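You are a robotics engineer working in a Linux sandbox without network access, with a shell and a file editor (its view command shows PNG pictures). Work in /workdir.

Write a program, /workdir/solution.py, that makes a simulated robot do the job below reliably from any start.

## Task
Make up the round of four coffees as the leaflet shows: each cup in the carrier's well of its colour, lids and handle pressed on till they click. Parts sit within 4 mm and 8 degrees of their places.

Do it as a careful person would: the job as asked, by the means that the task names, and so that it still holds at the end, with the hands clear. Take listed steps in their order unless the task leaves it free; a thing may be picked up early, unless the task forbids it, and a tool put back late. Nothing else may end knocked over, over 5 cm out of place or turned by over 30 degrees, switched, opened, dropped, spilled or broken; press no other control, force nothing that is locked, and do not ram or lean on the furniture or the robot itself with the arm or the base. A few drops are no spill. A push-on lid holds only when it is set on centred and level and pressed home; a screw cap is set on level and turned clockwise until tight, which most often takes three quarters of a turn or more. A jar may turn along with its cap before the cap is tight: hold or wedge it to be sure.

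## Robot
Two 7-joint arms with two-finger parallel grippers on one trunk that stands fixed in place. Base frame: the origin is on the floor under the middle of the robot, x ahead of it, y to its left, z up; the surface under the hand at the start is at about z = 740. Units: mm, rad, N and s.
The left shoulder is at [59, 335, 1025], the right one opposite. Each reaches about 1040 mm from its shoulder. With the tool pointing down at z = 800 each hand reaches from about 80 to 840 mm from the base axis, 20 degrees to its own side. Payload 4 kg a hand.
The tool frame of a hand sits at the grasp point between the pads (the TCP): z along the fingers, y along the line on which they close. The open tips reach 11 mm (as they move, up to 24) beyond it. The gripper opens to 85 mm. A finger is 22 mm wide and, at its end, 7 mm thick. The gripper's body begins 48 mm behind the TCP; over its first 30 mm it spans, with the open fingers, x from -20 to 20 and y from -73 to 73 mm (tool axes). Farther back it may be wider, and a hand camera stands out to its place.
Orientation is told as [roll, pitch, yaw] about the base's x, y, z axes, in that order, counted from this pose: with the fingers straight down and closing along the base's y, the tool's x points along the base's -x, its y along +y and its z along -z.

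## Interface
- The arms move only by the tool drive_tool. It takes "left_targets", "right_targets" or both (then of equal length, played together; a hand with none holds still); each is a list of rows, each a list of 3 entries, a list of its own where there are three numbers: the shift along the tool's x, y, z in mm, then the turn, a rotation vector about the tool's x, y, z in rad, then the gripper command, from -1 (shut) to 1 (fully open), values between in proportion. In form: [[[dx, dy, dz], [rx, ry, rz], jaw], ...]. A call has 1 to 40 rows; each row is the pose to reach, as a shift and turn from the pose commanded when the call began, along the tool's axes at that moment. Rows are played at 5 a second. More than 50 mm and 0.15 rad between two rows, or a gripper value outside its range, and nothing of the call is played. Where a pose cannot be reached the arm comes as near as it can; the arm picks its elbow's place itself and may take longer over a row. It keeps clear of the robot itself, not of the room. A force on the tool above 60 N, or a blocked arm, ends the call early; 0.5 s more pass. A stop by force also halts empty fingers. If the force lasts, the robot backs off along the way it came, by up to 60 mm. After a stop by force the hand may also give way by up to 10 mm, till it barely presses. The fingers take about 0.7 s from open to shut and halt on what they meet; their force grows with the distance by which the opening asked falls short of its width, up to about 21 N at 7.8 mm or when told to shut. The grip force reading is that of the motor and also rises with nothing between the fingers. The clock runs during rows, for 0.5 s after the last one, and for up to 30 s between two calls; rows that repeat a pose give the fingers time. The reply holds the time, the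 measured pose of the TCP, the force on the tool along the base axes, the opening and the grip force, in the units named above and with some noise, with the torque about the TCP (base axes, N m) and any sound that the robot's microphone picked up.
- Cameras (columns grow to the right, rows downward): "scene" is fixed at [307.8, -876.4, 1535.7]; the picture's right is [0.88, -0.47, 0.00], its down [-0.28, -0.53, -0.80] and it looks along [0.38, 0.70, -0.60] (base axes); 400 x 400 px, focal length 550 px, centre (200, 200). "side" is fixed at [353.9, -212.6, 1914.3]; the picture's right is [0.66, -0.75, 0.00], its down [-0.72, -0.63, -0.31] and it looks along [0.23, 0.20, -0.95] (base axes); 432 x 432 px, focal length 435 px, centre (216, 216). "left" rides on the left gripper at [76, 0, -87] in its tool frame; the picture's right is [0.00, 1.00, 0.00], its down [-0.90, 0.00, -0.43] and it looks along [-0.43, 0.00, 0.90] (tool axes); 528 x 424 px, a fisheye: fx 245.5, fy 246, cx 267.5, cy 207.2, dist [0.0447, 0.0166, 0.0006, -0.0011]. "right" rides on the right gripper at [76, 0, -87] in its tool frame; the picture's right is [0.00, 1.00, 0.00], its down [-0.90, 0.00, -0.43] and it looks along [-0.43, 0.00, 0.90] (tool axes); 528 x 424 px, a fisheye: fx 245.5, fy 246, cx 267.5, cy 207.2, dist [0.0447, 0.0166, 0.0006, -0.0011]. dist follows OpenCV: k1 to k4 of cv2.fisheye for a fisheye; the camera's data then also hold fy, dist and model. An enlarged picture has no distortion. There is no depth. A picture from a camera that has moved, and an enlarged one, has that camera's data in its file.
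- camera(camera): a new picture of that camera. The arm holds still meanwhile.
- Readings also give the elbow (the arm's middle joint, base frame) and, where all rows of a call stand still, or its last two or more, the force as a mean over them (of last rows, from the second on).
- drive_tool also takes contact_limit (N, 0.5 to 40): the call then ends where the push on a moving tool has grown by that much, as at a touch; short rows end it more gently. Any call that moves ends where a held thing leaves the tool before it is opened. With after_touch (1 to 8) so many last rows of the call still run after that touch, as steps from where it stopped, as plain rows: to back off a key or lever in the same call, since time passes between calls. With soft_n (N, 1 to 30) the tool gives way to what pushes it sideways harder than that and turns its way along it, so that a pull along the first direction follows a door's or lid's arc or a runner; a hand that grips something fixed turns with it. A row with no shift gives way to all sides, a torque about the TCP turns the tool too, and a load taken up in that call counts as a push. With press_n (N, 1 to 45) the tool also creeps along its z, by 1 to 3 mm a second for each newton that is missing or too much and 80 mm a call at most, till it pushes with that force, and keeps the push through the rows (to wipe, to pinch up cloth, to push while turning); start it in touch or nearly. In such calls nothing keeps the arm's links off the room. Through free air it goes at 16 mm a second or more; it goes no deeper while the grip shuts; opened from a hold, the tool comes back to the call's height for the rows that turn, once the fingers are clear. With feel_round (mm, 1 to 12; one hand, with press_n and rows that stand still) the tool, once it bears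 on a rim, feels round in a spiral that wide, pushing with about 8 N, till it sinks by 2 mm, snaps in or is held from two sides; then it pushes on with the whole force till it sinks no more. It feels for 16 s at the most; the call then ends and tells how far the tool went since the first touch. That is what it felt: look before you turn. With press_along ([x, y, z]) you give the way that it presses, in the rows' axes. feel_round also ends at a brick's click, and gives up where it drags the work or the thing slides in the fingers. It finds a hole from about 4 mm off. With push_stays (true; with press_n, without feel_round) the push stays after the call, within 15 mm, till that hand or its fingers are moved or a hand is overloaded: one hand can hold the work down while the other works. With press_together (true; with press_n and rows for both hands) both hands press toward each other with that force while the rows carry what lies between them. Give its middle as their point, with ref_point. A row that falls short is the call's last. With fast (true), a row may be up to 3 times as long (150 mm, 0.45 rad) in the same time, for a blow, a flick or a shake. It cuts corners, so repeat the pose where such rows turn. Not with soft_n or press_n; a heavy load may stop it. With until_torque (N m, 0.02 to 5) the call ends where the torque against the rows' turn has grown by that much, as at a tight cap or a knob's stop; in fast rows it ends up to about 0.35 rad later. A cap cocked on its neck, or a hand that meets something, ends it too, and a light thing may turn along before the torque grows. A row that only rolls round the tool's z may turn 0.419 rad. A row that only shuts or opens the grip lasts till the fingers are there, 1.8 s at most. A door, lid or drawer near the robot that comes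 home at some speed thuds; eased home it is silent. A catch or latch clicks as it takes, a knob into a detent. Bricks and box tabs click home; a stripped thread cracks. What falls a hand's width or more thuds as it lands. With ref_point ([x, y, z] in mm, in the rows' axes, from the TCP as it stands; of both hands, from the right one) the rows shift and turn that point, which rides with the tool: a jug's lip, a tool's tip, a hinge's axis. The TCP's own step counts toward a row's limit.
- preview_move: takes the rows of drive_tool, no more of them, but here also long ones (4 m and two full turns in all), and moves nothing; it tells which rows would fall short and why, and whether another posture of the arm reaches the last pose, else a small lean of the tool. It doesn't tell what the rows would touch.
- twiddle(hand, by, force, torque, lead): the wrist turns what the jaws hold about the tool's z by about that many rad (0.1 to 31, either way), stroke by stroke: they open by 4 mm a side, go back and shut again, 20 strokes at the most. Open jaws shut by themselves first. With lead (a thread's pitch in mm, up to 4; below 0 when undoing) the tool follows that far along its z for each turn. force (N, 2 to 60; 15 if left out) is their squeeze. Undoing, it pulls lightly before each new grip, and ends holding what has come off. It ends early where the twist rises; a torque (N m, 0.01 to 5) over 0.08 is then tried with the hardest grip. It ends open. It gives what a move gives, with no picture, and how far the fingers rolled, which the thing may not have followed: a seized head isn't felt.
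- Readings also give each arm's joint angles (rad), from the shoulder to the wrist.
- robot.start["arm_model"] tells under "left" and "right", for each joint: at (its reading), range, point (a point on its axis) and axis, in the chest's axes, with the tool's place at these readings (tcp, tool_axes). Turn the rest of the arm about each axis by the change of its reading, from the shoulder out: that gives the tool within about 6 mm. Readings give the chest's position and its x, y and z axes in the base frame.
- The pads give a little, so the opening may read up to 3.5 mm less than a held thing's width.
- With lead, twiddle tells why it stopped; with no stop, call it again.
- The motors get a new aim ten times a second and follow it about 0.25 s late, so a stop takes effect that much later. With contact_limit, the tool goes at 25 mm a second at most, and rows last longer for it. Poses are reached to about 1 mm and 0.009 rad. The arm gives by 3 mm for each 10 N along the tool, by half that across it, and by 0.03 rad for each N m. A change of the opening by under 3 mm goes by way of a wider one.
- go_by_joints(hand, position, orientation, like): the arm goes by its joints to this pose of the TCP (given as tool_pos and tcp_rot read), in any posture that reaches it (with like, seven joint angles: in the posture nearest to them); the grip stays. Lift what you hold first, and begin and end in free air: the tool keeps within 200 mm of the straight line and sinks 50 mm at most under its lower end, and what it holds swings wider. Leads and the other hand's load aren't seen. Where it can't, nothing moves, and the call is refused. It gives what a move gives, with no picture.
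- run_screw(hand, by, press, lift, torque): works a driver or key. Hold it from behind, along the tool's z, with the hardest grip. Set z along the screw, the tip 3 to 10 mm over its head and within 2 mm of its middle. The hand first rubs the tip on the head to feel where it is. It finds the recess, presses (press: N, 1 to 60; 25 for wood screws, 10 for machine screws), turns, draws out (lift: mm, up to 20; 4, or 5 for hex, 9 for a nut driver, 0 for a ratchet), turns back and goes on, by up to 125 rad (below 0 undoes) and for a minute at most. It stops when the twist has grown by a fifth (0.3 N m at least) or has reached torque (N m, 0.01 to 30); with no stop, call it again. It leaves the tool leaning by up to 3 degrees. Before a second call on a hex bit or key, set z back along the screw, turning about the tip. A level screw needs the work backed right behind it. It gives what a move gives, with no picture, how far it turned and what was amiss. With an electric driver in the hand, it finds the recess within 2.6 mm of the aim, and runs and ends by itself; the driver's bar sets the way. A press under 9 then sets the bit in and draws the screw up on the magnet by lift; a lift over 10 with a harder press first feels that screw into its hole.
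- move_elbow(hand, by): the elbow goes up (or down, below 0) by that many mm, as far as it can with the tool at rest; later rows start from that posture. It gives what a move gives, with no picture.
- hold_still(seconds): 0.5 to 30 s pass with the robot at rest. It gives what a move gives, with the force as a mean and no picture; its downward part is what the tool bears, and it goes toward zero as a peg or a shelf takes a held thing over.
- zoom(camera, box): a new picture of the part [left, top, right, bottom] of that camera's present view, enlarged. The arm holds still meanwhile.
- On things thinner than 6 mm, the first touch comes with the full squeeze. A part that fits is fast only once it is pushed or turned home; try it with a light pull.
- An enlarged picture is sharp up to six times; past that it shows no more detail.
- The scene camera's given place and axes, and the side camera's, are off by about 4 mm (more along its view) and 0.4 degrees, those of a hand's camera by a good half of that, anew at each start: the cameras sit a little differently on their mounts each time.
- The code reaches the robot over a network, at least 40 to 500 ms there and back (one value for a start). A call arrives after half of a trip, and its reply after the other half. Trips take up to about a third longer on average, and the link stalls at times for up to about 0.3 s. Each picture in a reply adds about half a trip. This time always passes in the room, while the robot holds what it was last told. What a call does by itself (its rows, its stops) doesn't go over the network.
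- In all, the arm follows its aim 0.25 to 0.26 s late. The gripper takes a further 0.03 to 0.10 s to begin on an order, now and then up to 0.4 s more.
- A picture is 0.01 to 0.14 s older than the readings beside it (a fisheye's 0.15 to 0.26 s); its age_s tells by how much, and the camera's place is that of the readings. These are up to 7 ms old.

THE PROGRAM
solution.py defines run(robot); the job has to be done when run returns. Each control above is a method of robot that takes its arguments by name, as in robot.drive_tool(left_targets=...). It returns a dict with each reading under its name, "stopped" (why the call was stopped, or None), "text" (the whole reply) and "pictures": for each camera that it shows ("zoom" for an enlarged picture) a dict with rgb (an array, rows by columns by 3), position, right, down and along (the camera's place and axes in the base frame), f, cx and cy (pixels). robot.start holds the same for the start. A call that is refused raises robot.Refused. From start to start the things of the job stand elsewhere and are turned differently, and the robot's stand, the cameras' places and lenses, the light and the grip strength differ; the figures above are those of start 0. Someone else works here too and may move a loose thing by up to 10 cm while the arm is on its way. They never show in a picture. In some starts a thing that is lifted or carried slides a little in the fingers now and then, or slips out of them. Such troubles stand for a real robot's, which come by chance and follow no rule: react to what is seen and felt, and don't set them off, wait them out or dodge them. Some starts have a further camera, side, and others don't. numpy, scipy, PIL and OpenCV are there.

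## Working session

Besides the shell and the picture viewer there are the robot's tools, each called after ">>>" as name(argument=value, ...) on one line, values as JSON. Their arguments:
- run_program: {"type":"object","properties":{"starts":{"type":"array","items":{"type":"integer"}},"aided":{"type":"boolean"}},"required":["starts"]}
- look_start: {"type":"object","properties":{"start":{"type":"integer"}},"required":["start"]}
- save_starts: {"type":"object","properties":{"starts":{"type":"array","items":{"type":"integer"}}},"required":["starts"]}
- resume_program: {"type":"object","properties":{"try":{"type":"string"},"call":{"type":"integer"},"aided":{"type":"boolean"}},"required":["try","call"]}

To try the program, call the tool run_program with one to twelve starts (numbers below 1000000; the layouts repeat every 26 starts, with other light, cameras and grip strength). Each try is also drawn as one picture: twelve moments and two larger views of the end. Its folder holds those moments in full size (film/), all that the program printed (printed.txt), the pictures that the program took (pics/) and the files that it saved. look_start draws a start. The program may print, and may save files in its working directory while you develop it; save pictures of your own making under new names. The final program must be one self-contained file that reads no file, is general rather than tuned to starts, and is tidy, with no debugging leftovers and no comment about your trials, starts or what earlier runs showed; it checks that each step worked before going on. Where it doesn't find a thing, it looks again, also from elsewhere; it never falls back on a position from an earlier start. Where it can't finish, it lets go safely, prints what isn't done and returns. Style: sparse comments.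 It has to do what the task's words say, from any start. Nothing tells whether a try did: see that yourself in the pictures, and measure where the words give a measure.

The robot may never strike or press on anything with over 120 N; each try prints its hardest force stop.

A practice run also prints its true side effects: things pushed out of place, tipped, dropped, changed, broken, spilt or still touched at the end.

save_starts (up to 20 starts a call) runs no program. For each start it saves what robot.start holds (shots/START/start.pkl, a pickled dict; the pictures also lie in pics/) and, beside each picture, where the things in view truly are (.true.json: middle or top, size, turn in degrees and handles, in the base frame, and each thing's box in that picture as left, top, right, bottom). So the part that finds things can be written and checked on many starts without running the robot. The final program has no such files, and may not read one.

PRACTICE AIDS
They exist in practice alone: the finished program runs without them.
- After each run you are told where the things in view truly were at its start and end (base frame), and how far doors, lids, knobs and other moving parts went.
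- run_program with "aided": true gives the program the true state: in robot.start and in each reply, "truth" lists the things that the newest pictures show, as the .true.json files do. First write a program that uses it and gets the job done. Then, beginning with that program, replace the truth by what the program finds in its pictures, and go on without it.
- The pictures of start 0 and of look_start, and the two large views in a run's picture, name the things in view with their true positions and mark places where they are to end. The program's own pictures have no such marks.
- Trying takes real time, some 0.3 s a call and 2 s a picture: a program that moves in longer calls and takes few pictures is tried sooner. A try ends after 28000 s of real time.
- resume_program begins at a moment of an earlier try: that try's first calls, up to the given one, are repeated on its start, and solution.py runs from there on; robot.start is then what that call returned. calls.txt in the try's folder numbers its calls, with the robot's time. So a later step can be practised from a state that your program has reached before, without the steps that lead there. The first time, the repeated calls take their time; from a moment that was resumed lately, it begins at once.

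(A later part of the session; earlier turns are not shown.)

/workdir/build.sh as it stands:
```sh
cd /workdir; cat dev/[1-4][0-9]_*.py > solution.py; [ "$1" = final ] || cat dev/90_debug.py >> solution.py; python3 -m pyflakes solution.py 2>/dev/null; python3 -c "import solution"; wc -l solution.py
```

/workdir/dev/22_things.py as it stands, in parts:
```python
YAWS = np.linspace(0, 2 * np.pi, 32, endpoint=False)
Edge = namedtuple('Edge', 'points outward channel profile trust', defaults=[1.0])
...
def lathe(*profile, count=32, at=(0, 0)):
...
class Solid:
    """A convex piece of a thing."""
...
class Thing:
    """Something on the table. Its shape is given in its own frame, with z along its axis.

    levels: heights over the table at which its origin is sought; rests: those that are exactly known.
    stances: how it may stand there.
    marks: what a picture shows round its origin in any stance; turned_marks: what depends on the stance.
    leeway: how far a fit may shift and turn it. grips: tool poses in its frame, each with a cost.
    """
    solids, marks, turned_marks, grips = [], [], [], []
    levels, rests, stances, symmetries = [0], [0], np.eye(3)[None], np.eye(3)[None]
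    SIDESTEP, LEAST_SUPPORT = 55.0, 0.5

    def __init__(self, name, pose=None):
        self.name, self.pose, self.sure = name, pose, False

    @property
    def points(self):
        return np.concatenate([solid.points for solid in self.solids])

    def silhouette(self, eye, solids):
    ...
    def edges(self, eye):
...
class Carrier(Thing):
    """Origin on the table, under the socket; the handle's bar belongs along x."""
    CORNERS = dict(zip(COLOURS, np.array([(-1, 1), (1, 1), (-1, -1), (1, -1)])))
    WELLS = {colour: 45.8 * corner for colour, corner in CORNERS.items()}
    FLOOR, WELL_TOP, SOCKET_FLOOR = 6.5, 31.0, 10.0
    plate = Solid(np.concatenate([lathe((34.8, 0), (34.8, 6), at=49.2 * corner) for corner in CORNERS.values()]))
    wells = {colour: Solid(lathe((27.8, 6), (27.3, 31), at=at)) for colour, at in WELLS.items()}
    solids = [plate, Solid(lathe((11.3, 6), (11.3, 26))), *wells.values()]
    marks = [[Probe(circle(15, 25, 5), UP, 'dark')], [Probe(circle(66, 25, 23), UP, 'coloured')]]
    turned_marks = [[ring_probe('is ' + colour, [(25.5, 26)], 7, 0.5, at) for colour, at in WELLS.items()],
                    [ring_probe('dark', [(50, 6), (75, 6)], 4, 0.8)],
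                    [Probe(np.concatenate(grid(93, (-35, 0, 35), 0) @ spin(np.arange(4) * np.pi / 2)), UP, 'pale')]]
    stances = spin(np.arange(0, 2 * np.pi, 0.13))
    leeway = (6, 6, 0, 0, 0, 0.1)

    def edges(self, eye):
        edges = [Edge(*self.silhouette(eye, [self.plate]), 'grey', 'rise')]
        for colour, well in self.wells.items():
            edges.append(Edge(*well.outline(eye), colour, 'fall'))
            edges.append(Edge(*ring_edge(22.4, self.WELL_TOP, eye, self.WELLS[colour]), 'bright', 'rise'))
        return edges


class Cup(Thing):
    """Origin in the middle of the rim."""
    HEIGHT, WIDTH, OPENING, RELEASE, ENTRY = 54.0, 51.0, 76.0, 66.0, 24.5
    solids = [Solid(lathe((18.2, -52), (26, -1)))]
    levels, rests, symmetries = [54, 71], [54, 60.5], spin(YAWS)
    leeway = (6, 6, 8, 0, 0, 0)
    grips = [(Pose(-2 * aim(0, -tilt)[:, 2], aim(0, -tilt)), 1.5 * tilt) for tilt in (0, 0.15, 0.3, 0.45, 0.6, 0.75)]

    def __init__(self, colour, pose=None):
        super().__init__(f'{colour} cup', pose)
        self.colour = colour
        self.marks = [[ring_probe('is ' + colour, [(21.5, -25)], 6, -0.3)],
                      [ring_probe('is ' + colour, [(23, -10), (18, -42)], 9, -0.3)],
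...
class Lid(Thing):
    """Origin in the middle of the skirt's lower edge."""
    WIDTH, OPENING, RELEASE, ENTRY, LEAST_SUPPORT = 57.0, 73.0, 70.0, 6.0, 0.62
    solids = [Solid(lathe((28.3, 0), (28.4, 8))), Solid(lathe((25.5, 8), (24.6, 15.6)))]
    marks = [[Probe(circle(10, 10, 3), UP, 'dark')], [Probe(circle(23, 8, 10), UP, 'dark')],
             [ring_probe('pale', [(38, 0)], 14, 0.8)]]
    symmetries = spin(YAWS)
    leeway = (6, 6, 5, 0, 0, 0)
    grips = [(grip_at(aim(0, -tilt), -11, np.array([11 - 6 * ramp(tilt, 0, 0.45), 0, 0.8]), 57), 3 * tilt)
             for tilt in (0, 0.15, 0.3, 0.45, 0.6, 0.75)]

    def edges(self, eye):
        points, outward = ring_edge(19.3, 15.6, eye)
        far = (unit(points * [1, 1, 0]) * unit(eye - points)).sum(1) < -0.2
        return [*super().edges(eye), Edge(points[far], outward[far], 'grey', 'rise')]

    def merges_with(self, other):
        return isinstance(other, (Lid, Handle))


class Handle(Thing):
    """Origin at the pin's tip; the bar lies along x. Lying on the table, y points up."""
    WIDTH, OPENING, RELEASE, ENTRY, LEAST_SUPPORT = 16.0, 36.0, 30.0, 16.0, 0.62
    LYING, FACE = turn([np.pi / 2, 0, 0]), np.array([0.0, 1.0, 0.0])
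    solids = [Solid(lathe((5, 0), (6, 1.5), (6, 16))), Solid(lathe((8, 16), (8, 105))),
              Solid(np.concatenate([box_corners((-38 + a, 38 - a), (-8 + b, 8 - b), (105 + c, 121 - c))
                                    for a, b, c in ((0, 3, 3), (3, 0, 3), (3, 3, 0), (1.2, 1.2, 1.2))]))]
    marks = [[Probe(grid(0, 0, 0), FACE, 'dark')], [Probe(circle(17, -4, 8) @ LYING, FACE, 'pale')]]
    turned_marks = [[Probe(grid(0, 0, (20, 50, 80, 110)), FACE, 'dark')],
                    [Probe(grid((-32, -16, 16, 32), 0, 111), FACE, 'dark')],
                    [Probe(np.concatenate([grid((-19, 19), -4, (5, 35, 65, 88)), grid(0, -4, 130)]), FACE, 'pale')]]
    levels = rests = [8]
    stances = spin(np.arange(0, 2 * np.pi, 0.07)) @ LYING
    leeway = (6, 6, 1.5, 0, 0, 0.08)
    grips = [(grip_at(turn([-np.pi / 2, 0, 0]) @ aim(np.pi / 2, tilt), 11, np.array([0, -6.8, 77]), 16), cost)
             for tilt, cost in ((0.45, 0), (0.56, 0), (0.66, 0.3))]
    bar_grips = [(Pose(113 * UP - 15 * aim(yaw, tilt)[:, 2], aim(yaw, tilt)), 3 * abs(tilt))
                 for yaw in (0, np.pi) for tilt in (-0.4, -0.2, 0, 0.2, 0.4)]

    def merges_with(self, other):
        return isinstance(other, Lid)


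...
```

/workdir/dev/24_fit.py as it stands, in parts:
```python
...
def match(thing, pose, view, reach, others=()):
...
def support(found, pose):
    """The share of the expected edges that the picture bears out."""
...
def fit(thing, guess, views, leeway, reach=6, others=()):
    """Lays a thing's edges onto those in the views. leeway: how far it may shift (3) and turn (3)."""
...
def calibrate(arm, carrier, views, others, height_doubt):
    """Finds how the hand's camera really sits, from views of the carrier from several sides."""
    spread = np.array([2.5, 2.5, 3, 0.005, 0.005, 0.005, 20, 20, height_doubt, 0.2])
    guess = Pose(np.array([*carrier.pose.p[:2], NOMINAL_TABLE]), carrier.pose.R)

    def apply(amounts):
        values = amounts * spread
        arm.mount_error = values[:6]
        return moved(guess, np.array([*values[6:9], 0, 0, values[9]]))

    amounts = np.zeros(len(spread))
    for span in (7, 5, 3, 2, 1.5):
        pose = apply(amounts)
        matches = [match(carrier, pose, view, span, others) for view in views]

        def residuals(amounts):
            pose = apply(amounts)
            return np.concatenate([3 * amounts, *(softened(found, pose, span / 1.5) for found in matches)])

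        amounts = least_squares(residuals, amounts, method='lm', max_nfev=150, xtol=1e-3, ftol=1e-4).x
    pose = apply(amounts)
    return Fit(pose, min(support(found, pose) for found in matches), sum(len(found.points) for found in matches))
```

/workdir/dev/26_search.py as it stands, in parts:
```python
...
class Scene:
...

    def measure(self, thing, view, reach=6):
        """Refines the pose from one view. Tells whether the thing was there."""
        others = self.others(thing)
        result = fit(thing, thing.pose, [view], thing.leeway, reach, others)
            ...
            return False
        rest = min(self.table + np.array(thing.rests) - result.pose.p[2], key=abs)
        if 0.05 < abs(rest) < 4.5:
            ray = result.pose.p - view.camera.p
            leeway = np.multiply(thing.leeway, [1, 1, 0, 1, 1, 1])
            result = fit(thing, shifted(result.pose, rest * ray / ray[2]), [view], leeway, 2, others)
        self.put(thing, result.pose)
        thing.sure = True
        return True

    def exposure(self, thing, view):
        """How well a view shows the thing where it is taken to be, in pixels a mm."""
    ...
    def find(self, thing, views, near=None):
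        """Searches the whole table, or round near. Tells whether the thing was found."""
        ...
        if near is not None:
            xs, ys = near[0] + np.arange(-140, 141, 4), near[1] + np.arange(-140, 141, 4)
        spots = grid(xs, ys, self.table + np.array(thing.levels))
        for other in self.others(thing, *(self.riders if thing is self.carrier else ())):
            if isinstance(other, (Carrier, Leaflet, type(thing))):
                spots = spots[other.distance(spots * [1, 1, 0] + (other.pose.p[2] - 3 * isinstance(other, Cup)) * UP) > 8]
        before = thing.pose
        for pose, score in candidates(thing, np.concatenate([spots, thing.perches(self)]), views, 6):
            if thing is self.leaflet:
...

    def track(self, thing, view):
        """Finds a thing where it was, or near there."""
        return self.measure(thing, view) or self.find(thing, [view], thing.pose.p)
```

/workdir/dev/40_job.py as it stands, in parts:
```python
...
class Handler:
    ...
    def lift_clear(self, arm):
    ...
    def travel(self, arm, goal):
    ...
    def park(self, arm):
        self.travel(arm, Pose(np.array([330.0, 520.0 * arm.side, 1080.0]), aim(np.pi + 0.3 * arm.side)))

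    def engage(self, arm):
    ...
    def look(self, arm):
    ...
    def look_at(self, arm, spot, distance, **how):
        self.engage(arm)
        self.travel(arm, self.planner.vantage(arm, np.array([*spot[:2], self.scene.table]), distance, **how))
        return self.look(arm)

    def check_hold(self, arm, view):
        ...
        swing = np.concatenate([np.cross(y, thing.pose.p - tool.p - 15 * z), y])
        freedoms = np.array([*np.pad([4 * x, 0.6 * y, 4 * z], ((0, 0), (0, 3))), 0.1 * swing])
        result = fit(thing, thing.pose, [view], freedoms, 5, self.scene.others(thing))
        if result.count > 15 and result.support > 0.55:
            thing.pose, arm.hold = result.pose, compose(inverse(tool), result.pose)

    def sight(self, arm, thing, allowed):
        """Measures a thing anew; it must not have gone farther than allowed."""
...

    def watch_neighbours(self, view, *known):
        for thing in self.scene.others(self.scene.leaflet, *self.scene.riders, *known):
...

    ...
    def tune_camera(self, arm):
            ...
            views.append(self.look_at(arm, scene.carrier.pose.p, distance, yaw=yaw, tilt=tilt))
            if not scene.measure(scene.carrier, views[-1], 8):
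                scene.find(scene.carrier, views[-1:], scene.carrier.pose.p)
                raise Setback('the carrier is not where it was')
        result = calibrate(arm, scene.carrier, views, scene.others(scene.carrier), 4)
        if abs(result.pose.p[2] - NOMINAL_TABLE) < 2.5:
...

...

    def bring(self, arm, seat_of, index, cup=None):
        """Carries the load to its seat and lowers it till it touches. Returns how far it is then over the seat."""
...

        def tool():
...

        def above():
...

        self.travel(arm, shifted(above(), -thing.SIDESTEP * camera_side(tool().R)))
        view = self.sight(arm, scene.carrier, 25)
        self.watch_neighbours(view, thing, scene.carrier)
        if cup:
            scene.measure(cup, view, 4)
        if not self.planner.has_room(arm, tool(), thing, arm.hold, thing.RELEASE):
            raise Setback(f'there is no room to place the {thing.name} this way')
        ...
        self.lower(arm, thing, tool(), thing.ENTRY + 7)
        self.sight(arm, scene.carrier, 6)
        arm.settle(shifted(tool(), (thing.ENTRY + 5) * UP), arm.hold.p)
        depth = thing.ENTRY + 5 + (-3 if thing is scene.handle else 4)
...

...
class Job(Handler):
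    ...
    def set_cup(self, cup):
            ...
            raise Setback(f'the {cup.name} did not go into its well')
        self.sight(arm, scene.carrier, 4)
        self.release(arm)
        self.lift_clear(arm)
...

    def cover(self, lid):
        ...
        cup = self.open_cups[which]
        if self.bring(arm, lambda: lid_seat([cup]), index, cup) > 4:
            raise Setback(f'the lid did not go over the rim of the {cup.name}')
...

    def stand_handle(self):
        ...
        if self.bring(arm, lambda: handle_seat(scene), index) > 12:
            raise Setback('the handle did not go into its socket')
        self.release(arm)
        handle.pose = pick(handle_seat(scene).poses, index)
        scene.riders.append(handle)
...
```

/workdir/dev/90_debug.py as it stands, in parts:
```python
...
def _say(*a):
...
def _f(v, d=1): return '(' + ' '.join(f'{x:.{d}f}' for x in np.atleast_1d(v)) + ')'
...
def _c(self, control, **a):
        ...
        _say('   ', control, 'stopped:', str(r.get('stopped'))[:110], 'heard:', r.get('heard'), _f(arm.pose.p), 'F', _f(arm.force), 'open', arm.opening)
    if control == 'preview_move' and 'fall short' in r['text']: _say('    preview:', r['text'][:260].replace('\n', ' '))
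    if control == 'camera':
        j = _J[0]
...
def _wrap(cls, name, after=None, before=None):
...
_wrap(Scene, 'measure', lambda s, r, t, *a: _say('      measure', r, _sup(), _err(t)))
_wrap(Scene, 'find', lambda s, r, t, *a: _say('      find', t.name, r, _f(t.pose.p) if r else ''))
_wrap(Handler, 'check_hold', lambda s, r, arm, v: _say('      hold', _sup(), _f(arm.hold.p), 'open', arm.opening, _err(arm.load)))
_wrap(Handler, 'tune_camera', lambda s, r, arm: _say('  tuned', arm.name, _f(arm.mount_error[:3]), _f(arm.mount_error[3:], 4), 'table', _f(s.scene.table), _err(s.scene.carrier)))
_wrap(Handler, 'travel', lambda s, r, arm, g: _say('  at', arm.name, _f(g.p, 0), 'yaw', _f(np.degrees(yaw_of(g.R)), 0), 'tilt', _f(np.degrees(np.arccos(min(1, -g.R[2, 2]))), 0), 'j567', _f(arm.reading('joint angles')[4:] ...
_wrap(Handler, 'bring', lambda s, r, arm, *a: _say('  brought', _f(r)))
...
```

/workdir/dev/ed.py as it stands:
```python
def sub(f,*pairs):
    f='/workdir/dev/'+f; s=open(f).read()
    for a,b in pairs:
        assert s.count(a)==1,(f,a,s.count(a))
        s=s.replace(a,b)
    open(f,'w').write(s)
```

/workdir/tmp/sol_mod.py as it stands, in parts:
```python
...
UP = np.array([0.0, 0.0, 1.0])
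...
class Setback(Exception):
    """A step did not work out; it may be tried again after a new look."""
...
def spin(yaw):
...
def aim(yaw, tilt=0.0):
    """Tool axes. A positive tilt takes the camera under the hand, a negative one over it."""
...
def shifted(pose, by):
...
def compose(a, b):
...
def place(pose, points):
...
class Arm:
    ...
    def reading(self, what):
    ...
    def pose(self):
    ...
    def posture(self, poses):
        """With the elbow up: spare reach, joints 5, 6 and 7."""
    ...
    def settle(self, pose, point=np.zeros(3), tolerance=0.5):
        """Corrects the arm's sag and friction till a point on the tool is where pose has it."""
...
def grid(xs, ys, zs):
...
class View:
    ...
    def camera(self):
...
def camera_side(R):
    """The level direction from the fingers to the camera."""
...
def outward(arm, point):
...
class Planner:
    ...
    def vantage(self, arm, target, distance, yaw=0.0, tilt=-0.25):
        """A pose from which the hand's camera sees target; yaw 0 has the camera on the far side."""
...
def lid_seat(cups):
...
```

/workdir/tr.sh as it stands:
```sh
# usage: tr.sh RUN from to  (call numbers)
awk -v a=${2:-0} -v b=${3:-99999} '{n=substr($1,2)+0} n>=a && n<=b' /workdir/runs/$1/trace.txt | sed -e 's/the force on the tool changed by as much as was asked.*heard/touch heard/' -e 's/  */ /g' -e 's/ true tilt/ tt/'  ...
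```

View /workdir/tmp/a.png

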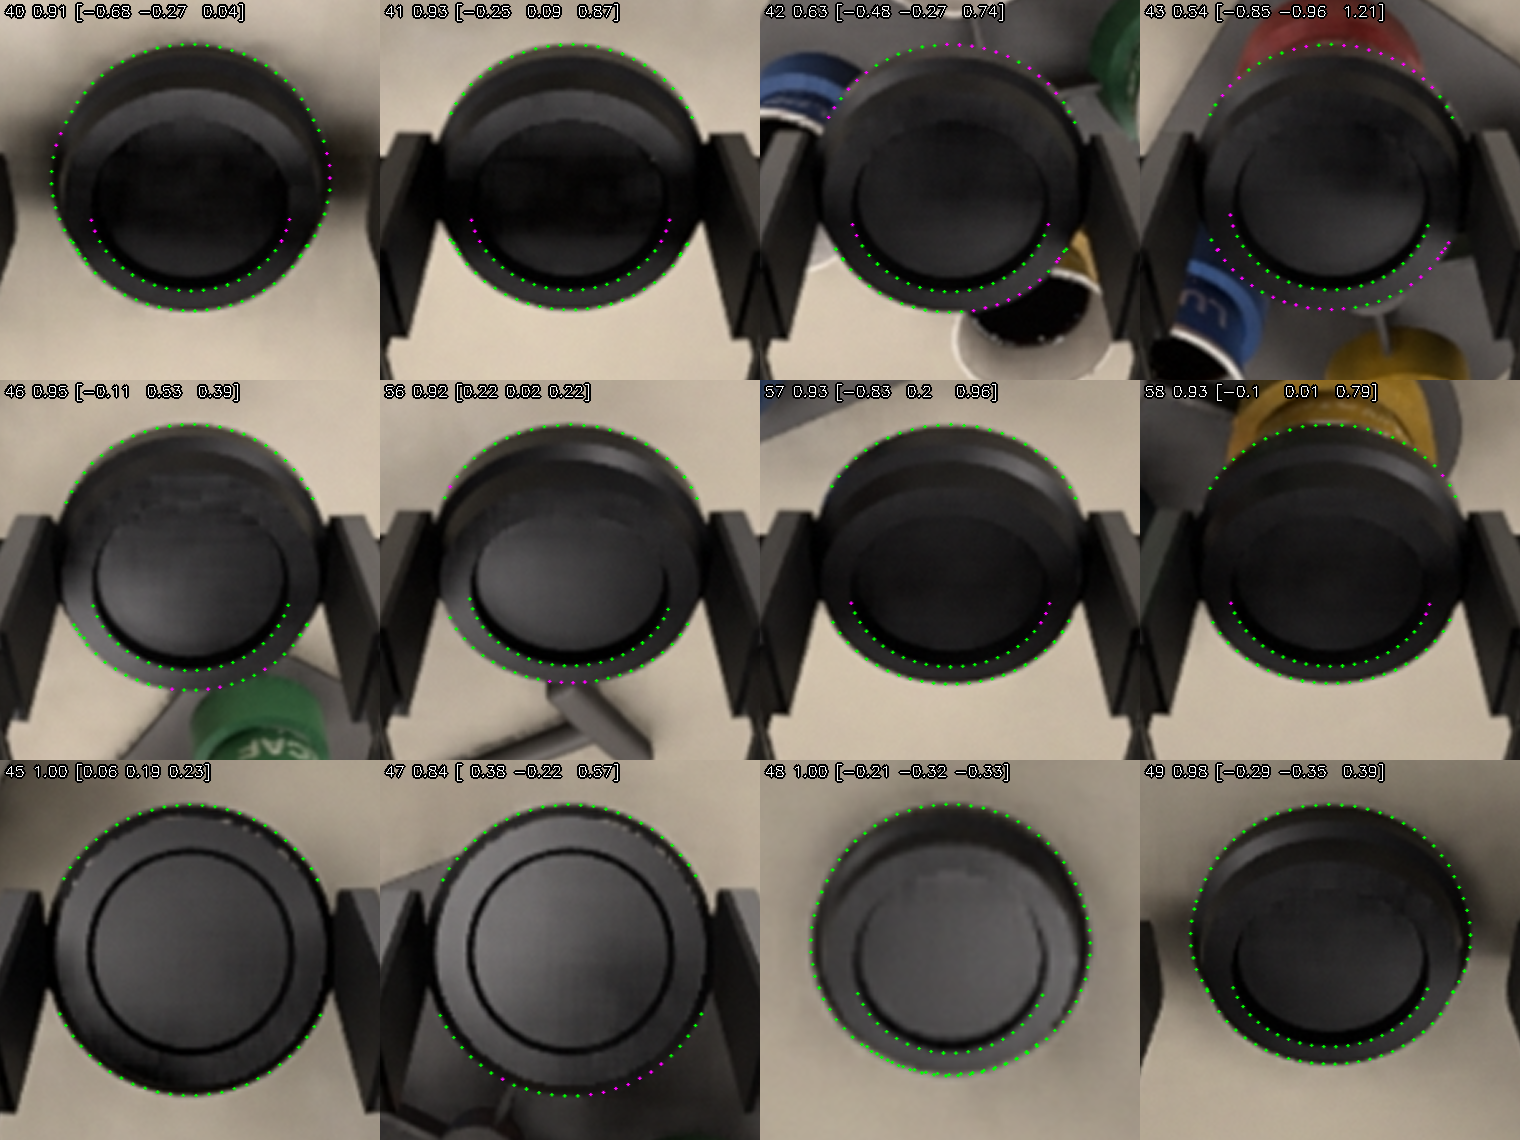

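```bash
cd /workdir && export PYTHONPATH=dev:$PYTHONPATH OMP_NUM_THREADS=1 OPENBLAS_NUM_THREADS=1 && python3 - <<'E'
from ed import sub
sub('22_things.py',
("    levels, rests, symmetries = [54, 71], [54, 60.5], spin(YAWS)","    levels, symmetries = [54, 71], spin(YAWS)"),
("    levels, rests, stances, symmetries = [0], [0], np.eye(3)[None], np.eye(3)[None]","    levels, stances, symmetries = [0], np.eye(3)[None], np.eye(3)[None]"),
("    levels = rests = [8]\n","    levels = [8]\n"),
("    levels: heights over the table at which its origin is sought; rests: those that are exactly known.\n    stances: how it may stand there.\n",
 "    levels: the heights over the table at which its origin may rest; stances: how it may stand there.\n"),
("    leeway = (6, 6, 0, 0, 0, 0.1)","    leeway = (6, 6, 3, 0, 0, 0.1)"),
("    SIDESTEP, LEAST_SUPPORT = 55.0, 0.5\n","    SIDESTEP, LEAST_SUPPORT, SWING = 55.0, 0.5, 0.1\n"),
("WIDTH, OPENING, RELEASE, ENTRY, LEAST_SUPPORT = 57.0, 73.0, 70.0, 6.0, 0.62","WIDTH, OPENING, RELEASE, ENTRY, LEAST_SUPPORT, SWING = 57.0, 73.0, 70.0, 6.0, 0.62, 0"),
("WIDTH, OPENING, RELEASE, ENTRY, LEAST_SUPPORT = 16.0, 36.0, 30.0, 16.0, 0.62","WIDTH, OPENING, RELEASE, ENTRY, LEAST_SUPPORT, SIDESTEP = 16.0, 36.0, 30.0, 16.0, 0.62, 0"),
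("[Solid(lathe((28.3, 0), (28.4, 8))), Solid(lathe((25.5, 8), (24.6, 15.6)))]","[Solid(lathe((28.1, 0), (28.25, 8))), Solid(lathe((25.4, 8), (24.45, 15.6)))]"),
)
sub('26_search.py',
('''        rest = min(self.table + np.array(thing.rests) - result.pose.p[2], key=abs)
        if 0.05 < abs(rest) < 4.5:
            ray = result.pose.p - view.camera.p
            leeway = np.multiply(thing.leeway, [1, 1, 0, 1, 1, 1])
            result = fit(thing, shifted(result.pose, rest * ray / ray[2]), [view], leeway, 2, others)
''','''        ray = result.pose.p - view.camera.p
        rest = min(self.rests(thing, result.pose) - result.pose.p[2], key=abs)
        if abs(rest) < 0.04 * np.linalg.norm(ray):
            leeway = np.multiply(thing.leeway, [1, 1, 0, 1, 1, 1])
            result = fit(thing, shifted(result.pose, rest * ray / ray[2]), [view], leeway, 2, others)
        elif not -35 < rest < 0:
            return False
'''),
('''    def measure(self, thing, view, reach=6):''','''    def rests(self, thing, pose):
        """The heights at which a thing's origin may be at that place."""
        perches = thing.perches(self)
        near = perches[np.linalg.norm(perches - pose.p, axis=1) < 18]
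        return near[:, 2] if len(near) else self.table + np.array(thing.levels)

    def measure(self, thing, view, reach=6):'''),
('''        return self.measure(thing, view) or self.find(thing, [view], thing.pose.p)''',
'''        return self.measure(thing, view) or self.measure(thing, view, 13) or self.find(thing, [view], thing.pose.p)

    def carrier_stayed(self, view):
        """Whether what the view shows of the carrier and its riders is still in place."""
        borne_out = expected = 0
        for thing in (self.carrier, *self.riders):
            result = fit(thing, thing.pose, [view], (3, 3, 0, 0, 0, 0), 3, self.others(thing))
            borne_out += result.count * result.support * (np.linalg.norm(result.pose.p - thing.pose.p) < 3)
            expected += result.count
        return borne_out > 0.4 * expected'''))
sub('22_things.py',
('''        return [*super().edges(eye), Edge(points[far], outward[far], 'grey', 'rise')]
''','''        return [*super().edges(eye), Edge(points[far], outward[far], 'grey', 'rise')]

    def perches(self, scene):
        rims = [cup.pose.p for cup in scene.riders if isinstance(cup, Cup)]
        return np.reshape(rims, (-1, 3)) - self.ENTRY * UP
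'''))
sub('26_search.py',
('''        spots = grid(xs, ys, self.table + np.array(thing.levels))
''','''        spots = grid(xs, ys, self.table + np.array(thing.levels))
'''+''),
("np.concatenate([spots, thing.perches(self)])","spots"),
('''        before = thing.pose
''','''        if isinstance(thing, Cup):
            spots = np.concatenate([spots, thing.perches(self)])
        before = thing.pose
'''))
sub('40_job.py',
("np.array([330.0, 520.0 * arm.side, 1080.0]), aim(np.pi + 0.3 * arm.side)","np.array([470.0, 540.0 * arm.side, 1080.0]), aim(np.pi + 0.4 * arm.side)"),
('''((0, 0), (0, 3))), 0.1 * swing])
        result = fit(thing, thing.pose, [view], freedoms, 5, self.scene.others(thing))
        if result.count > 15 and result.support > 0.55:
''','''((0, 0), (0, 3))), thing.SWING * swing])
        others = self.scene.others(thing)
        before = support(match(thing, thing.pose, view, 1.5, others), thing.pose)
        result = fit(thing, thing.pose, [view], freedoms, 5, others)
        if result.count > 15 and result.support > max(0.55, min(before + 0.12, 0.8)):
'''),
('''    def watch_neighbours''','''    def check_carrier(self, arm):
        if not self.scene.carrier_stayed(self.look(arm)):
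            self.scene.carrier.sure = False
            raise Setback('the carrier has moved')

    def watch_neighbours'''),
('''            if not scene.measure(scene.carrier, views[-1], 8):
                scene.find(scene.carrier, views[-1:], scene.carrier.pose.p)
                raise Setback('the carrier is not where it was')
''','''            if not scene.track(scene.carrier, views[-1]):
                raise Setback('the carrier is not where it was')
'''),
('''        self.engage(arm)
        arm.jaw = thing.OPENING
''','''        self.engage(arm)
        self.lift_clear(arm)
        arm.jaw = thing.OPENING
'''),
('''        self.engage(arm)
        arm.jaw = 44
''','''        self.engage(arm)
        self.lift_clear(arm)
        arm.jaw = 44
'''),
('''        self.travel(arm, shifted(above(), -thing.SIDESTEP * camera_side(tool().R)))
        view = self.sight(arm, scene.carrier, 25)
        self.watch_neighbours(view, thing, scene.carrier)
        if cup:
            scene.measure(cup, view, 4)
''','''        if thing.SIDESTEP:
            self.travel(arm, shifted(above(), -thing.SIDESTEP * camera_side(tool().R)))
        else:
            self.travel(arm, self.planner.vantage(arm, scene.carrier.pose.p, 260))
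        view = self.sight(arm, scene.carrier, 25)
        self.watch_neighbours(view, thing, scene.carrier)
        for rider in scene.riders:
            scene.measure(rider, view, 3)
'''),
("    def bring(self, arm, seat_of, index, cup=None):","    def bring(self, arm, seat_of, index):"),
("lambda: lid_seat([cup]), index, cup)","lambda: lid_seat([cup]), index)"),
('''        self.sight(arm, scene.carrier, 6)
        arm.settle(shifted(tool()''','''        self.check_carrier(arm)
        arm.settle(shifted(tool()'''),
("        self.sight(arm, scene.carrier, 4)\n","        self.check_carrier(arm)\n"),
('''        self.sight(arm, scene.carrier, 6)
        arm.settle(compose(handle.pose''','''        self.check_carrier(arm)
        arm.settle(compose(handle.pose'''),
('''            raise Setback('the handle did not go into its socket')
''','''            raise Setback('the handle did not go into its socket')
        self.check_carrier(arm)
'''),
)
sub('24_fit.py',("spread = np.array([2.5, 2.5, 3, 0.005","spread = np.array([2.5, 2.5, 4, 0.005"))
sub('90_debug.py',
("_wrap(Scene, 'find'","_wrap(Scene, 'carrier_stayed', lambda s, r, v: _say('      stayed', r, [(round(f.support, 2), f.count) for f in _FITS[-1 - len(s.riders):]]))\n_wrap(Scene, 'find'"),
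("'j567', _f(arm.reading('joint angles')[4:], 2), 'model', _f(arm.posture(g)[1:], 2)","'j', _f(arm.reading('joint angles'), 1)"),
("_say('    preview:', r['text'][:260].replace('\\n', ' '))","_say('    preview:', r['text'][r['text'].find('(row'):][:200].replace('\\n', ' '))"))
E
sed -n '/def find/,/^    def track/p' dev/26_search.py; sh build.sh
```

```text
    def find(self, thing, views, near=None):
        """Searches the whole table, or round near. Tells whether the thing was found."""
        xs, ys = np.arange(300, 1060, 5), np.arange(-620, 620, 5)
        if near is not None:
            xs, ys = near[0] + np.arange(-140, 141, 4), near[1] + np.arange(-140, 141, 4)
        spots = grid(xs, ys, self.table + np.array(thing.levels))
        for other in self.others(thing, *(self.riders if thing is self.carrier else ())):
            if isinstance(other, (Carrier, Leaflet, type(thing))):
                spots = spots[other.distance(spots * [1, 1, 0] + (other.pose.p[2] - 3 * isinstance(other, Cup)) * UP) > 8]
        if isinstance(thing, Cup):
            spots = np.concatenate([spots, thing.perches(self)])
        before = thing.pose
        for pose, score in candidates(thing, spots, views, 6):
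            if thing is self.leaflet:
                thing.pose, thing.sure = (pose, True) if score > 0.55 else (before, False)
                return thing.sure
            self.put(thing, pose)
            clearest = sorted((view for view in views if view.arm), key=lambda view: -self.exposure(thing, view))
            if any(self.exposure(thing, view) > 0.25 and self.measure(thing, view, 8) for view in clearest[:2]):
                return True
        if before:
            self.put(thing, before)
        thing.pose, thing.sure = before, False
        return False

    def track(self, thing, view):
1443 solution.py
```

>>> run_program(starts=[2,0,5,12], aided=true)

```text
start 2: the program ran to its end; ended at 424 s after 271 calls; force stops 0; side effects: round cup yellow is still touched; picture: runs/014_start2/film.png
truly, at the start (base frame, mm): cup carrier middle [598.0, 7.0, 755.0], turned -90.0 degrees; red espresso cup middle [479.0, 148.0, 767.0], turned -17.0 degrees; green espresso cup middle [744.0, 101.0, 767.0], turned 105.0 degrees; blue espresso cup middle [437.0, 16.0, 767.0], turned -154.0 degrees; yellow espresso cup middle [506.0, 399.0, 767.0], turned 178.0 degrees; espresso lid middle [788.0, -326.0, 748.0], turned 104.0 degrees; espresso lid middle [530.0, -361.0, 748.0], turned -1.0 degrees; espresso lid middle [741.0, -131.0, 748.0], turned 175.0 degrees; espresso lid middle [613.0, -188.0, 748.0], turned 141.0 degrees; carrier handle middle [445.0, -182.0, 748.0], turned -22.0 degrees
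truly, at the end (base frame, mm): cup carrier middle [598.0, 7.0, 755.0], turned -90.0 degrees; red espresso cup middle [642.0, 53.0, 774.0], turned -26.0 degrees; green espresso cup middle [643.0, -39.0, 774.0], turned 95.0 degrees; blue espresso cup middle [551.0, 53.0, 774.0], turned -153.0 degrees; yellow espresso cup middle [548.0, -39.0, 867.0], turned 134.0 degrees; espresso lid middle [788.0, -326.0, 748.0], turned 104.0 degrees; espresso lid middle [530.0, -361.0, 748.0], turned -1.0 degrees; espresso lid middle [741.0, -131.0, 748.0], turned 175.0 degrees; espresso lid middle [613.0, -188.0, 748.0], turned 141.0 degrees; carrier handle middle [445.0, -182.0, 748.0], turned -22.0 degrees; leaflet middle [910.0, -3.0, 873.0], turned -93.0 degrees; ring burr middle [525.0, -825.0, 751.0], turned -90.0 degrees
Trying again: the yellow cup did not go into its well.
Trying again: the yellow cup did not go into its well.
Trying again: the yellow cup did not go into its well.
Trying again: the yellow cup did not go into its well.
Trying again: the yellow cup did not go into its well.
Trying again: the yellow cup did not go into its well.
Trying again: the yellow cup did not go into its well.
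Trying again: the yellow cup did not go into its well.
Not done: too many tries.

start 0: the program ran to its end; ended at 686 s after 505 calls; force stops 0; side effects: round handle is still touched; picture: runs/014_start0/film.png
truly, at the start (base frame, mm): cup carrier middle [672.0, 1.0, 755.0], turned -91.0 degrees; red espresso cup middle [800.0, 215.0, 767.0], turned -83.0 degrees; green espresso cup middle [601.0, 141.0, 767.0], turned -72.0 degrees; blue espresso cup middle [501.0, 34.0, 767.0], turned 42.0 degrees; yellow espresso cup middle [635.0, 320.0, 785.0], turned 62.0 degrees; espresso lid middle [772.0, -179.0, 748.0], turned -179.0 degrees; espresso lid middle [638.0, -220.0, 748.0], turned -32.0 degrees; espresso lid middle [748.0, -403.0, 748.0], turned -131.0 degrees; espresso lid middle [915.0, -269.0, 748.0], turned 106.0 degrees; carrier handle middle [488.0, -196.0, 748.0], turned 17.0 degrees
truly, at the end (base frame, mm): cup carrier middle [673.0, 1.0, 755.0], turned -91.0 degrees; red espresso cup middle [718.0, 46.0, 774.0], turned -95.0 degrees; green espresso cup middle [717.0, -46.0, 774.0], turned -63.0 degrees; blue espresso cup middle [628.0, 49.0, 774.0], turned 53.0 degrees; yellow espresso cup middle [626.0, -43.0, 774.0], turned 26.0 degrees; espresso lid middle [628.0, 49.0, 803.0], turned -156.0 degrees; espresso lid middle [717.0, -46.0, 803.0], turned -22.0 degrees; espresso lid middle [626.0, -43.0, 803.0], turned -101.0 degrees; espresso lid middle [718.0, 46.0, 803.0], turned 122.0 degrees; carrier handle middle [672.0, 1.0, 897.0], turned 35.0 degrees; leaflet middle [959.0, 25.0, 873.0], turned -92.0 degrees
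Trying again: the red cup is not where it was.
Trying again: the lid has moved.
Trying again: the lid did not go over the rim of the yellow cup.
Trying again: the handle did not go into its socket.
Trying again: the handle did not go into its socket.
Trying again: the handle did not go into its socket.
Trying again: the handle did not go into its socket.
Trying again: the handle did not go into its socket.
Trying again: the handle did not go into its socket.
Trying again: the handle did not go into its socket.
Trying again: the handle did not go into its socket.
Not done: too many tries.

start 5: the program ran to its end; ended at 418 s after 277 calls; force stops 0; side effects: none; picture: runs/014_start5/film.png
truly, at the start (base frame, mm): cup carrier middle [534.0, -95.0, 755.0], turned -14.0 degrees; red espresso cup middle [559.0, 178.0, 785.0], turned -157.0 degrees; green espresso cup middle [508.0, 312.0, 767.0], turned -155.0 degrees; blue espresso cup middle [656.0, 166.0, 785.0], turned 90.0 degrees; yellow espresso cup middle [666.0, 249.0, 785.0], turned -153.0 degrees; espresso lid middle [700.0, -189.0, 748.0], turned -19.0 degrees; espresso lid middle [627.0, -407.0, 748.0], turned 17.0 degrees; espresso lid middle [704.0, -29.0, 748.0], turned -162.0 degrees; espresso lid middle [634.0, -283.0, 748.0], turned 162.0 degrees; carrier handle middle [479.0, -315.0, 748.0], turned -22.0 degrees
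truly, at the end (base frame, mm): cup carrier middle [535.0, -95.0, 755.0], turned -14.0 degrees; red espresso cup middle [500.0, -39.0, 774.0], turned 178.0 degrees; green espresso cup middle [590.0, -62.0, 774.0], turned 168.0 degrees; blue espresso cup middle [479.0, -129.0, 774.0], turned 54.0 degrees; yellow espresso cup middle [569.0, -150.0, 774.0], turned 171.0 degrees; espresso lid middle [700.0, -189.0, 748.0], turned -19.0 degrees; espresso lid middle [627.0, -407.0, 748.0], turned 17.0 degrees; espresso lid middle [704.0, -29.0, 748.0], turned -162.0 degrees; espresso lid middle [634.0, -283.0, 748.0], turned 162.0 degrees; carrier handle middle [479.0, -315.0, 748.0], turned -22.0 degrees; leaflet middle [920.0, -96.0, 873.0], turned -89.0 degrees
Trying again: the views of the carrier do not agree.
Trying again: the views of the carrier do not agree.
Trying again: the views of the carrier do not agree.
Trying again: the views of the carrier do not agree.
Trying again: the views of the carrier do not agree.
Trying again: the views of the carrier do not agree.
Trying again: the views of the carrier do not agree.
Trying again: the views of the carrier do not agree.
Not done: too many tries.

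start 12: the program ran to its end; ended at 394 s after 281 calls; force stops 0; side effects: none; picture: runs/014_start12/film.png
truly, at the start (base frame, mm): cup carrier middle [414.0, -53.0, 755.0], turned -152.0 degrees; red espresso cup middle [666.0, 302.0, 785.0], turned 174.0 degrees; green espresso cup middle [764.0, 288.0, 767.0], turned -135.0 degrees; blue espresso cup middle [676.0, 221.0, 785.0], turned 122.0 degrees; yellow espresso cup middle [456.0, 149.0, 767.0], turned 98.0 degrees; espresso lid middle [652.0, -3.0, 748.0], turned -53.0 degrees; espresso lid middle [888.0, -313.0, 748.0], turned -74.0 degrees; espresso lid middle [533.0, -301.0, 748.0], turned 173.0 degrees; espresso lid middle [653.0, -404.0, 748.0], turned 93.0 degrees; carrier handle middle [662.0, -278.0, 748.0], turned 12.0 degrees; leaflet middle [889.0, -29.0, 873.0], turned -83.0 degrees
truly, at the end (base frame, mm): cup carrier middle [414.0, -53.0, 755.0], turned -152.0 degrees; red espresso cup middle [476.0, -72.0, 774.0], turned 134.0 degrees; green espresso cup middle [394.0, -115.0, 774.0], turned 175.0 degrees; blue espresso cup middle [434.0, 9.0, 774.0], turned 94.0 degrees; yellow espresso cup middle [353.0, -33.0, 774.0], turned 69.0 degrees; espresso lid middle [652.0, -3.0, 748.0], turned -53.0 degrees; espresso lid middle [888.0, -313.0, 748.0], turned -74.0 degrees; espresso lid middle [533.0, -301.0, 748.0], turned 173.0 degrees; espresso lid middle [653.0, -404.0, 748.0], turned 93.0 degrees; carrier handle middle [662.0, -278.0, 748.0], turned 12.0 degrees
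Trying again: the views of the carrier do not agree.
Trying again: the views of the carrier do not agree.
Trying again: the views of the carrier do not agree.
Trying again: the views of the carrier do not agree.
Trying again: the views of the carrier do not agree.
Trying again: the views of the carrier do not agree.
Trying again: the views of the carrier do not agree.
Trying again: the views of the carrier do not agree.
Not done: too many tries.
```

```bash
cd /workdir; sh tr.sh 014_start2 | sed -n '/== serve yellow/,$p' | grep -v "measure.*\(lid\|handle\|red\|green\|blue\)" | head -28; echo; sh tr.sh 014_start0 | grep -B12 -A3 "SETBACK the \(red\|lid\)" | grep -v "measure.*\(handle\|green\|blue\)" | cut -c1-130;  sh tr.sh 014_start0 | sed -n '/== stand/,$p' | grep -v "measure.*cup" | head -36
```

```text
[136 222s] == serve yellow cup cpu 19
[138 226s] at left (505 400 849) yaw (101) tilt (0) j (-0.3 0.6 -0.1 1.8 0.1 0.8 1.4)
[140 228s] pic 28 left
[140 228s] measure True sup 0.92/131 yellow cup (505.4 399.3 767.0) tilt 0.0 ERR (-0.6 0.3 -0.0) tt 0 yaw 178.0
[144 235s] pic 29 left
[144 235s] measure True sup 0.83/140 yellow cup (505.6 399.6 767.0) tilt 0.0 ERR (-0.4 0.6 -0.0) tt 0 yaw 178.0
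[148 241s] jaw 0 -> 49.1 grip 43.5 (505.4 399.6 796.9) F (-0.9 0.2 2.5)
[151 245s] pic 30 left
[151 245s] hold sup 0.87/101 (0.6 0.4 2.3) open 49.1 yellow cup (505.4 399.1 861.1) tilt 0.2 ERR (-0.6 0.1 0.1) tt 0 yaw 178.0
[153 250s] at left (582 7 889) yaw (57) tilt (0) j (0.4 0.9 -0.3 1.0 0.3 1.3 1.4)
[155 251s] pic 31 left
[155 251s] hold sup 0.58/102 (-0.2 0.5 1.8) open 49.1 yellow cup (581.5 7.6 859.4) tilt 0.4 ERR (1.5 0.6 -1.6) tt 5 yaw 134.0
[155 251s] measure True sup 0.89/377 carrier (597.0 7.1 755.5) tilt 0.0 yaw -89.5 ERR (-1.0 0.1 0.5) tt 0 yaw -90.0
[157 254s] at left (552 -40 889) yaw (57) tilt (0) j (0.5 0.9 -0.3 1.0 0.3 1.3 1.4)
[160 259s] pic 32 left
[160 259s] hold sup 0.32/99 (-0.2 0.5 1.8) open 48.6 yellow cup (551.5 -39.4 804.7) tilt 0.1 ERR (2.5 -0.4 -7.3)!! tt 6 yaw 134.0
[160 259s] stayed True [(np.float64(0.73), 252), (np.float64(0.0), 0), (np.float64(0.47), 14), (np.float64(0.38), 12)]
[163 265s]  row 8 (left hand): touch  (552.8 -39.3 817.9) F (0.3 -0.5 0.4) open 48.6
[163 265s] brought (15.6)
[163 265s] SETBACK the yellow cup did not go into its well
[165 269s] == serve yellow cup cpu 21
[167 271s] at left (582 6 889) yaw (57) tilt (0) j (0.4 0.9 -0.3 1.0 0.3 1.3 1.4)
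[169 272s] pic 33 left
[169 272s] hold sup 0.45/98 (-0.2 0.5 1.8) open 48.6 yellow cup (581.1 7.6 860.7) tilt 0.1 ERR (2.1 -0.4 -7.3)!! tt 6 yaw 134.0
[169 272s] measure True sup 0.87/380 carrier (597.1 6.8 755.5) tilt 0.0 yaw -89.5 ERR (-0.9 -0.2 0.5) tt 0 yaw -90.0
[171 276s] at left (552 -40 889) yaw (57) tilt (0) j (0.5 0.9 -0.3 1.0 0.3 1.3 1.4)
[174 280s] pic 34 left
[174 280s] hold sup 0.28/98 (-0.2 0.5 1.8) open 48.6 yellow cup (551.3 -39.0 805.1) tilt 0.1 ERR (2.3 -0.0 -6.9)!! tt 6 yaw 134.0

[36 61s] at left (607 19 861) yaw (166) tilt (20) j (0.7 0.7 0.2 1.5 0.0 0.6 -0.3)
[38 63s] pic 6 left
[38 63s] measure True sup 0.81/697 carrier (670.4 0.3 755.5) tilt 0.0 yaw -91.6 ERR (-1.6 -0.7 0.5) tt 0 yaw -91.0
[40 66s] at left (632 -5 866) yaw (-123) tilt (0) j (0.7 1.0 0.4 0.8 -0.3 1.4 -1.4)
[42 68s] pic 7 left
[42 68s] measure True sup 0.91/680 carrier (672.5 -1.2 755.5) tilt 0.0 yaw -91.5 ERR (0.5 -2.2 0.5)!! tt 0 yaw -91.0
[42 68s] tuned left (-0.9 -1.4 -1.8) (-0.0001 -0.0019 -0.0041) table (740.0) carrier (672.4 1.2 755.5) tilt 0.0 yaw -91.3 ERR (0.4
[44 73s] at left (782 218 849) yaw (135) tilt (17) j (0.0 1.0 -0.1 0.9 -0.1 1.0 0.7)
[46 74s] pic 8 left
[46 74s] measure False sup 0.19/108 red cup (782.6 217.2 784.0) tilt 0.0 ERR (-17.4 2.2 17.0)!! tt 0 yaw -83.0
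[46 74s] measure False sup 0.19/108 red cup (782.6 217.2 784.0) tilt 0.0 ERR (-17.4 2.2 17.0)!! tt 0 yaw -83.0
[46 74s] find red cup False 
[46 74s] SETBACK the red cup is not where it was
[48 77s] == serve red cup cpu 11
[50 79s] at left (728 226 1027) yaw (171) tilt (14) j (0.2 0.7 0.1 0.8 -0.1 1.3 0.0)
[52 80s] pic 9 left
--
[206 272s] at right (658 -34 866) yaw (-66) tilt (0) j (0.2 1.2 -1.0 0.7 0.8 1.5 1.2)
[208 273s] pic 42 right
[208 273s] measure True sup 0.73/391 carrier (671.2 4.1 755.5) tilt 0.0 yaw -91.4 ERR (-0.8 3.1 0.5)!! tt 0 yaw -91.0
[208 273s] tuned right (-0.9 1.8 1.9) (-0.0032 0.0026 -0.0008) table (740.0) carrier (672.1 1.1 755.5) tilt 0.0 yaw -91.4 ERR (0.1
[210 278s] at right (912 -270 850) yaw (-158) tilt (34) j (-0.2 1.3 -0.8 0.6 0.7 0.8 0.2)
[212 279s] pic 43 right
[212 279s] measure True sup 1.00/71 lid (914.7 -268.5 748.0) tilt 0.0 ERR (-0.3 0.5 -0.0) tt 0 yaw 106.0
[216 286s] pic 44 right
[216 286s] measure False sup 0.00/71 lid (914.7 -268.5 748.0) tilt 0.0 ERR (-35.3 80.5 -0.0)!! tt 0 yaw 110.0
[216 286s] measure False sup 0.00/73 lid (914.7 -268.5 748.0) tilt 0.0 ERR (-35.3 80.5 -0.0)!! tt 0 yaw 110.0
[216 286s] measure True sup 1.00/65 lid (950.1 -348.7 748.0) tilt 0.0 ERR (0.1 0.3 -0.0) tt 0 yaw 110.0
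[216 286s] find lid True (950.1 -348.7 740.0)
[216 286s] SETBACK the lid has moved
[218 290s] == cover lid cpu 26
[220 292s] at right (940 -345 854) yaw (158) tilt (43) j (0.0 1.2 -0.2 0.7 0.9 0.7 -1.0)
[222 294s] pic 45 right
--
[274 361s] measure True sup 1.00/90 lid (638.2 -219.7 748.0) tilt 0.0 ERR (0.2 0.3 -0.0) tt 0 yaw -32.0
[274 361s] measure False sup 0.00/0 red cup (719.3 46.4 773.5) tilt 0.0 ERR (1.3 0.4 -0.5) tt 0 yaw -95.0
[274 361s] measure True sup 0.85/131 yellow cup (624.7 -43.1 773.5) tilt 0.0 ERR (-1.3 -0.1 -0.5) tt 0 yaw 28.0
[274 361s] measure False sup 0.00/0 lid (719.3 46.4 802.5) tilt 0.0 ERR (1.3 0.4 -0.5) tt 0 yaw 122.0
[276 364s] at right (624 -44 856) yaw (-146) tilt (0) j (0.2 1.0 -0.7 1.0 0.6 1.3 -0.2)
[279 367s] pic 54 right
[279 367s] hold sup 0.89/70 (2.2 -0.3 19.3) open 56.8 lid (624.0 -44.2 814.5) tilt 0.4 ERR (1.0 0.8 1.5) tt 0 yaw -100.0
[279 367s] stayed True [(np.float64(0.58), 328), (np.float64(0.0), 0), (np.float64(0.9), 113), (np.float64(0.86), 116), (np.float6
[284 373s]  row 4 (right hand): touch  (622.9 -44.7 822.0) F (0.3 -0.1 0.4) open 56.8
[284 373s] brought (8.2)
[284 373s] SETBACK the lid did not go over the rim of the yellow cup
[286 376s] == cover lid cpu 30
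[288 377s] at right (577 -75 855) yaw (-146) tilt (0) j (0.1 0.9 -0.7 1.3 0.6 1.2 -0.3)
[290 379s] pic 55 right
[369 480s] == stand_handle cpu 36
[372 486s] at right (420 -161 1027) yaw (-155) tilt (14) j (-0.4 0.2 -1.0 1.9 0.2 0.9 -0.2)
[374 488s] pic 67 right
[374 488s] measure True sup 0.85/154 handle (488.3 -195.6 748.0) tilt 90.0 ERR (0.3 0.4 -0.0) tt 90 yaw 17.0
[374 488s] find handle True (470.1 -137.9 748.0)
[376 492s] at right (494 -215 854) yaw (108) tilt (32) j (-0.5 0.8 -0.6 1.7 -0.2 0.9 -1.2)
[378 493s] pic 68 right
[378 493s] measure True sup 0.81/134 handle (487.8 -195.4 748.0) tilt 90.0 ERR (-0.2 0.6 -0.0) tt 90 yaw 17.0
[378 493s] measure True sup 0.83/289 carrier (672.3 3.6 755.5) tilt 0.0 yaw -91.1 ERR (-0.7 2.6 0.5)!! tt 0 yaw -91.0
[382 500s] pic 69 right
[382 500s] measure True sup 0.84/107 handle (487.6 -194.9 748.0) tilt 90.0 ERR (-0.4 1.1 -0.0) tt 90 yaw 17.0
[385 504s] jaw 0 -> 16.3 grip 20.5 (493.7 -214.2 767.2) F (0.2 -0.4 -0.1)
[388 508s] pic 70 right
[388 508s] hold sup 0.93/69 (-57.9 0.1 59.8) open 16.3 handle (488.1 -194.5 842.5) tilt 89.8 ERR (-0.9 1.5 -0.5) tt 90 yaw 17.0
[390 512s] at right (548 -65 911) yaw (-151) tilt (14) j (0.0 0.7 -0.8 1.6 0.7 0.8 -0.5)
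[392 514s] pic 71 right
[392 514s] hold sup 0.47/72 (-57.9 0.1 59.8) open 16.3 handle (548.4 -64.0 882.2) tilt 43.1 ERR (-0.6 -0.0 -1.8) tt 44 yaw 116.0
[392 514s] measure True sup 0.73/368 carrier (672.0 1.4 755.5) tilt 0.0 yaw -91.2 ERR (-1.0 0.4 0.5) tt 0 yaw -91.0
[392 514s] measure True sup 0.85/35 lid (717.7 46.7 802.5) tilt 0.0 ERR (-0.3 0.7 -0.5) tt 0 yaw 122.0
[392 514s] measure True sup 0.91/85 lid (626.5 -43.1 802.5) tilt 0.0 ERR (0.5 -0.1 -0.5) tt 0 yaw -101.0
[392 514s] measure True sup 0.94/97 lid (627.2 49.3 802.5) tilt 0.0 ERR (-0.8 0.3 -0.5) tt 0 yaw -156.0
[392 514s] measure True sup 0.78/94 lid (717.3 -45.5 802.5) tilt 0.0 ERR (0.3 0.5 -0.5) tt 0 yaw -22.0
[394 518s] at right (658 16 916) yaw (134) tilt (58) j (0.9 1.2 0.0 0.8 1.0 1.5 -1.9)
[397 523s] pic 72 right
[397 523s] hold sup 0.46/71 (-57.9 0.1 59.8) open 16.3 handle (671.5 1.4 833.8) tilt 0.1 ERR (0.5 -0.6 -2.2) tt 1 yaw 40.0
[397 523s] stayed True [(np.float64(0.83), 18), (np.float64(0.0), 0), (np.float64(0.0), 0), (np.float64(0.0), 0), (np.float64(0.0), 0), (np.float64(1.
[400 527s]  row 5 (right hand): touch  (658.3 15.4 845.7) F (0.8 0.1 1.4) open 16.3
[400 527s] brought (14.8)
[400 527s] SETBACK the handle did not go into its socket
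[402 530s] == stand_handle cpu 38
[404 534s] at right (548 -66 911) yaw (-151) tilt (14) j (0.0 0.7 -0.7 1.6 0.6 0.8 -0.5)
[406 535s] pic 73 right
[406 535s] hold sup 0.45/75 (-57.9 0.1 59.8) open 16.3 handle (547.4 -66.8 881.2) tilt 43.3 ERR (-0.6 -0.8 -1.8) tt 45 yaw 116.0
[406 535s] measure True sup 0.74/367 carrier (672.0 1.5 755.5) tilt 0.0 yaw -91.2 ERR (-1.0 0.5 0.5) tt 0 yaw -91.0
[406 535s] measure True sup 0.81/32 lid (717.7 46.9 802.5) tilt 0.0 ERR (-0.3 0.9 -0.5) tt 0 yaw 122.0
[406 535s] measure True sup 0.91/85 lid (626.6 -42.9 802.5) tilt 0.0 ERR (0.6 0.1 -0.5) tt 0 yaw -101.0
```

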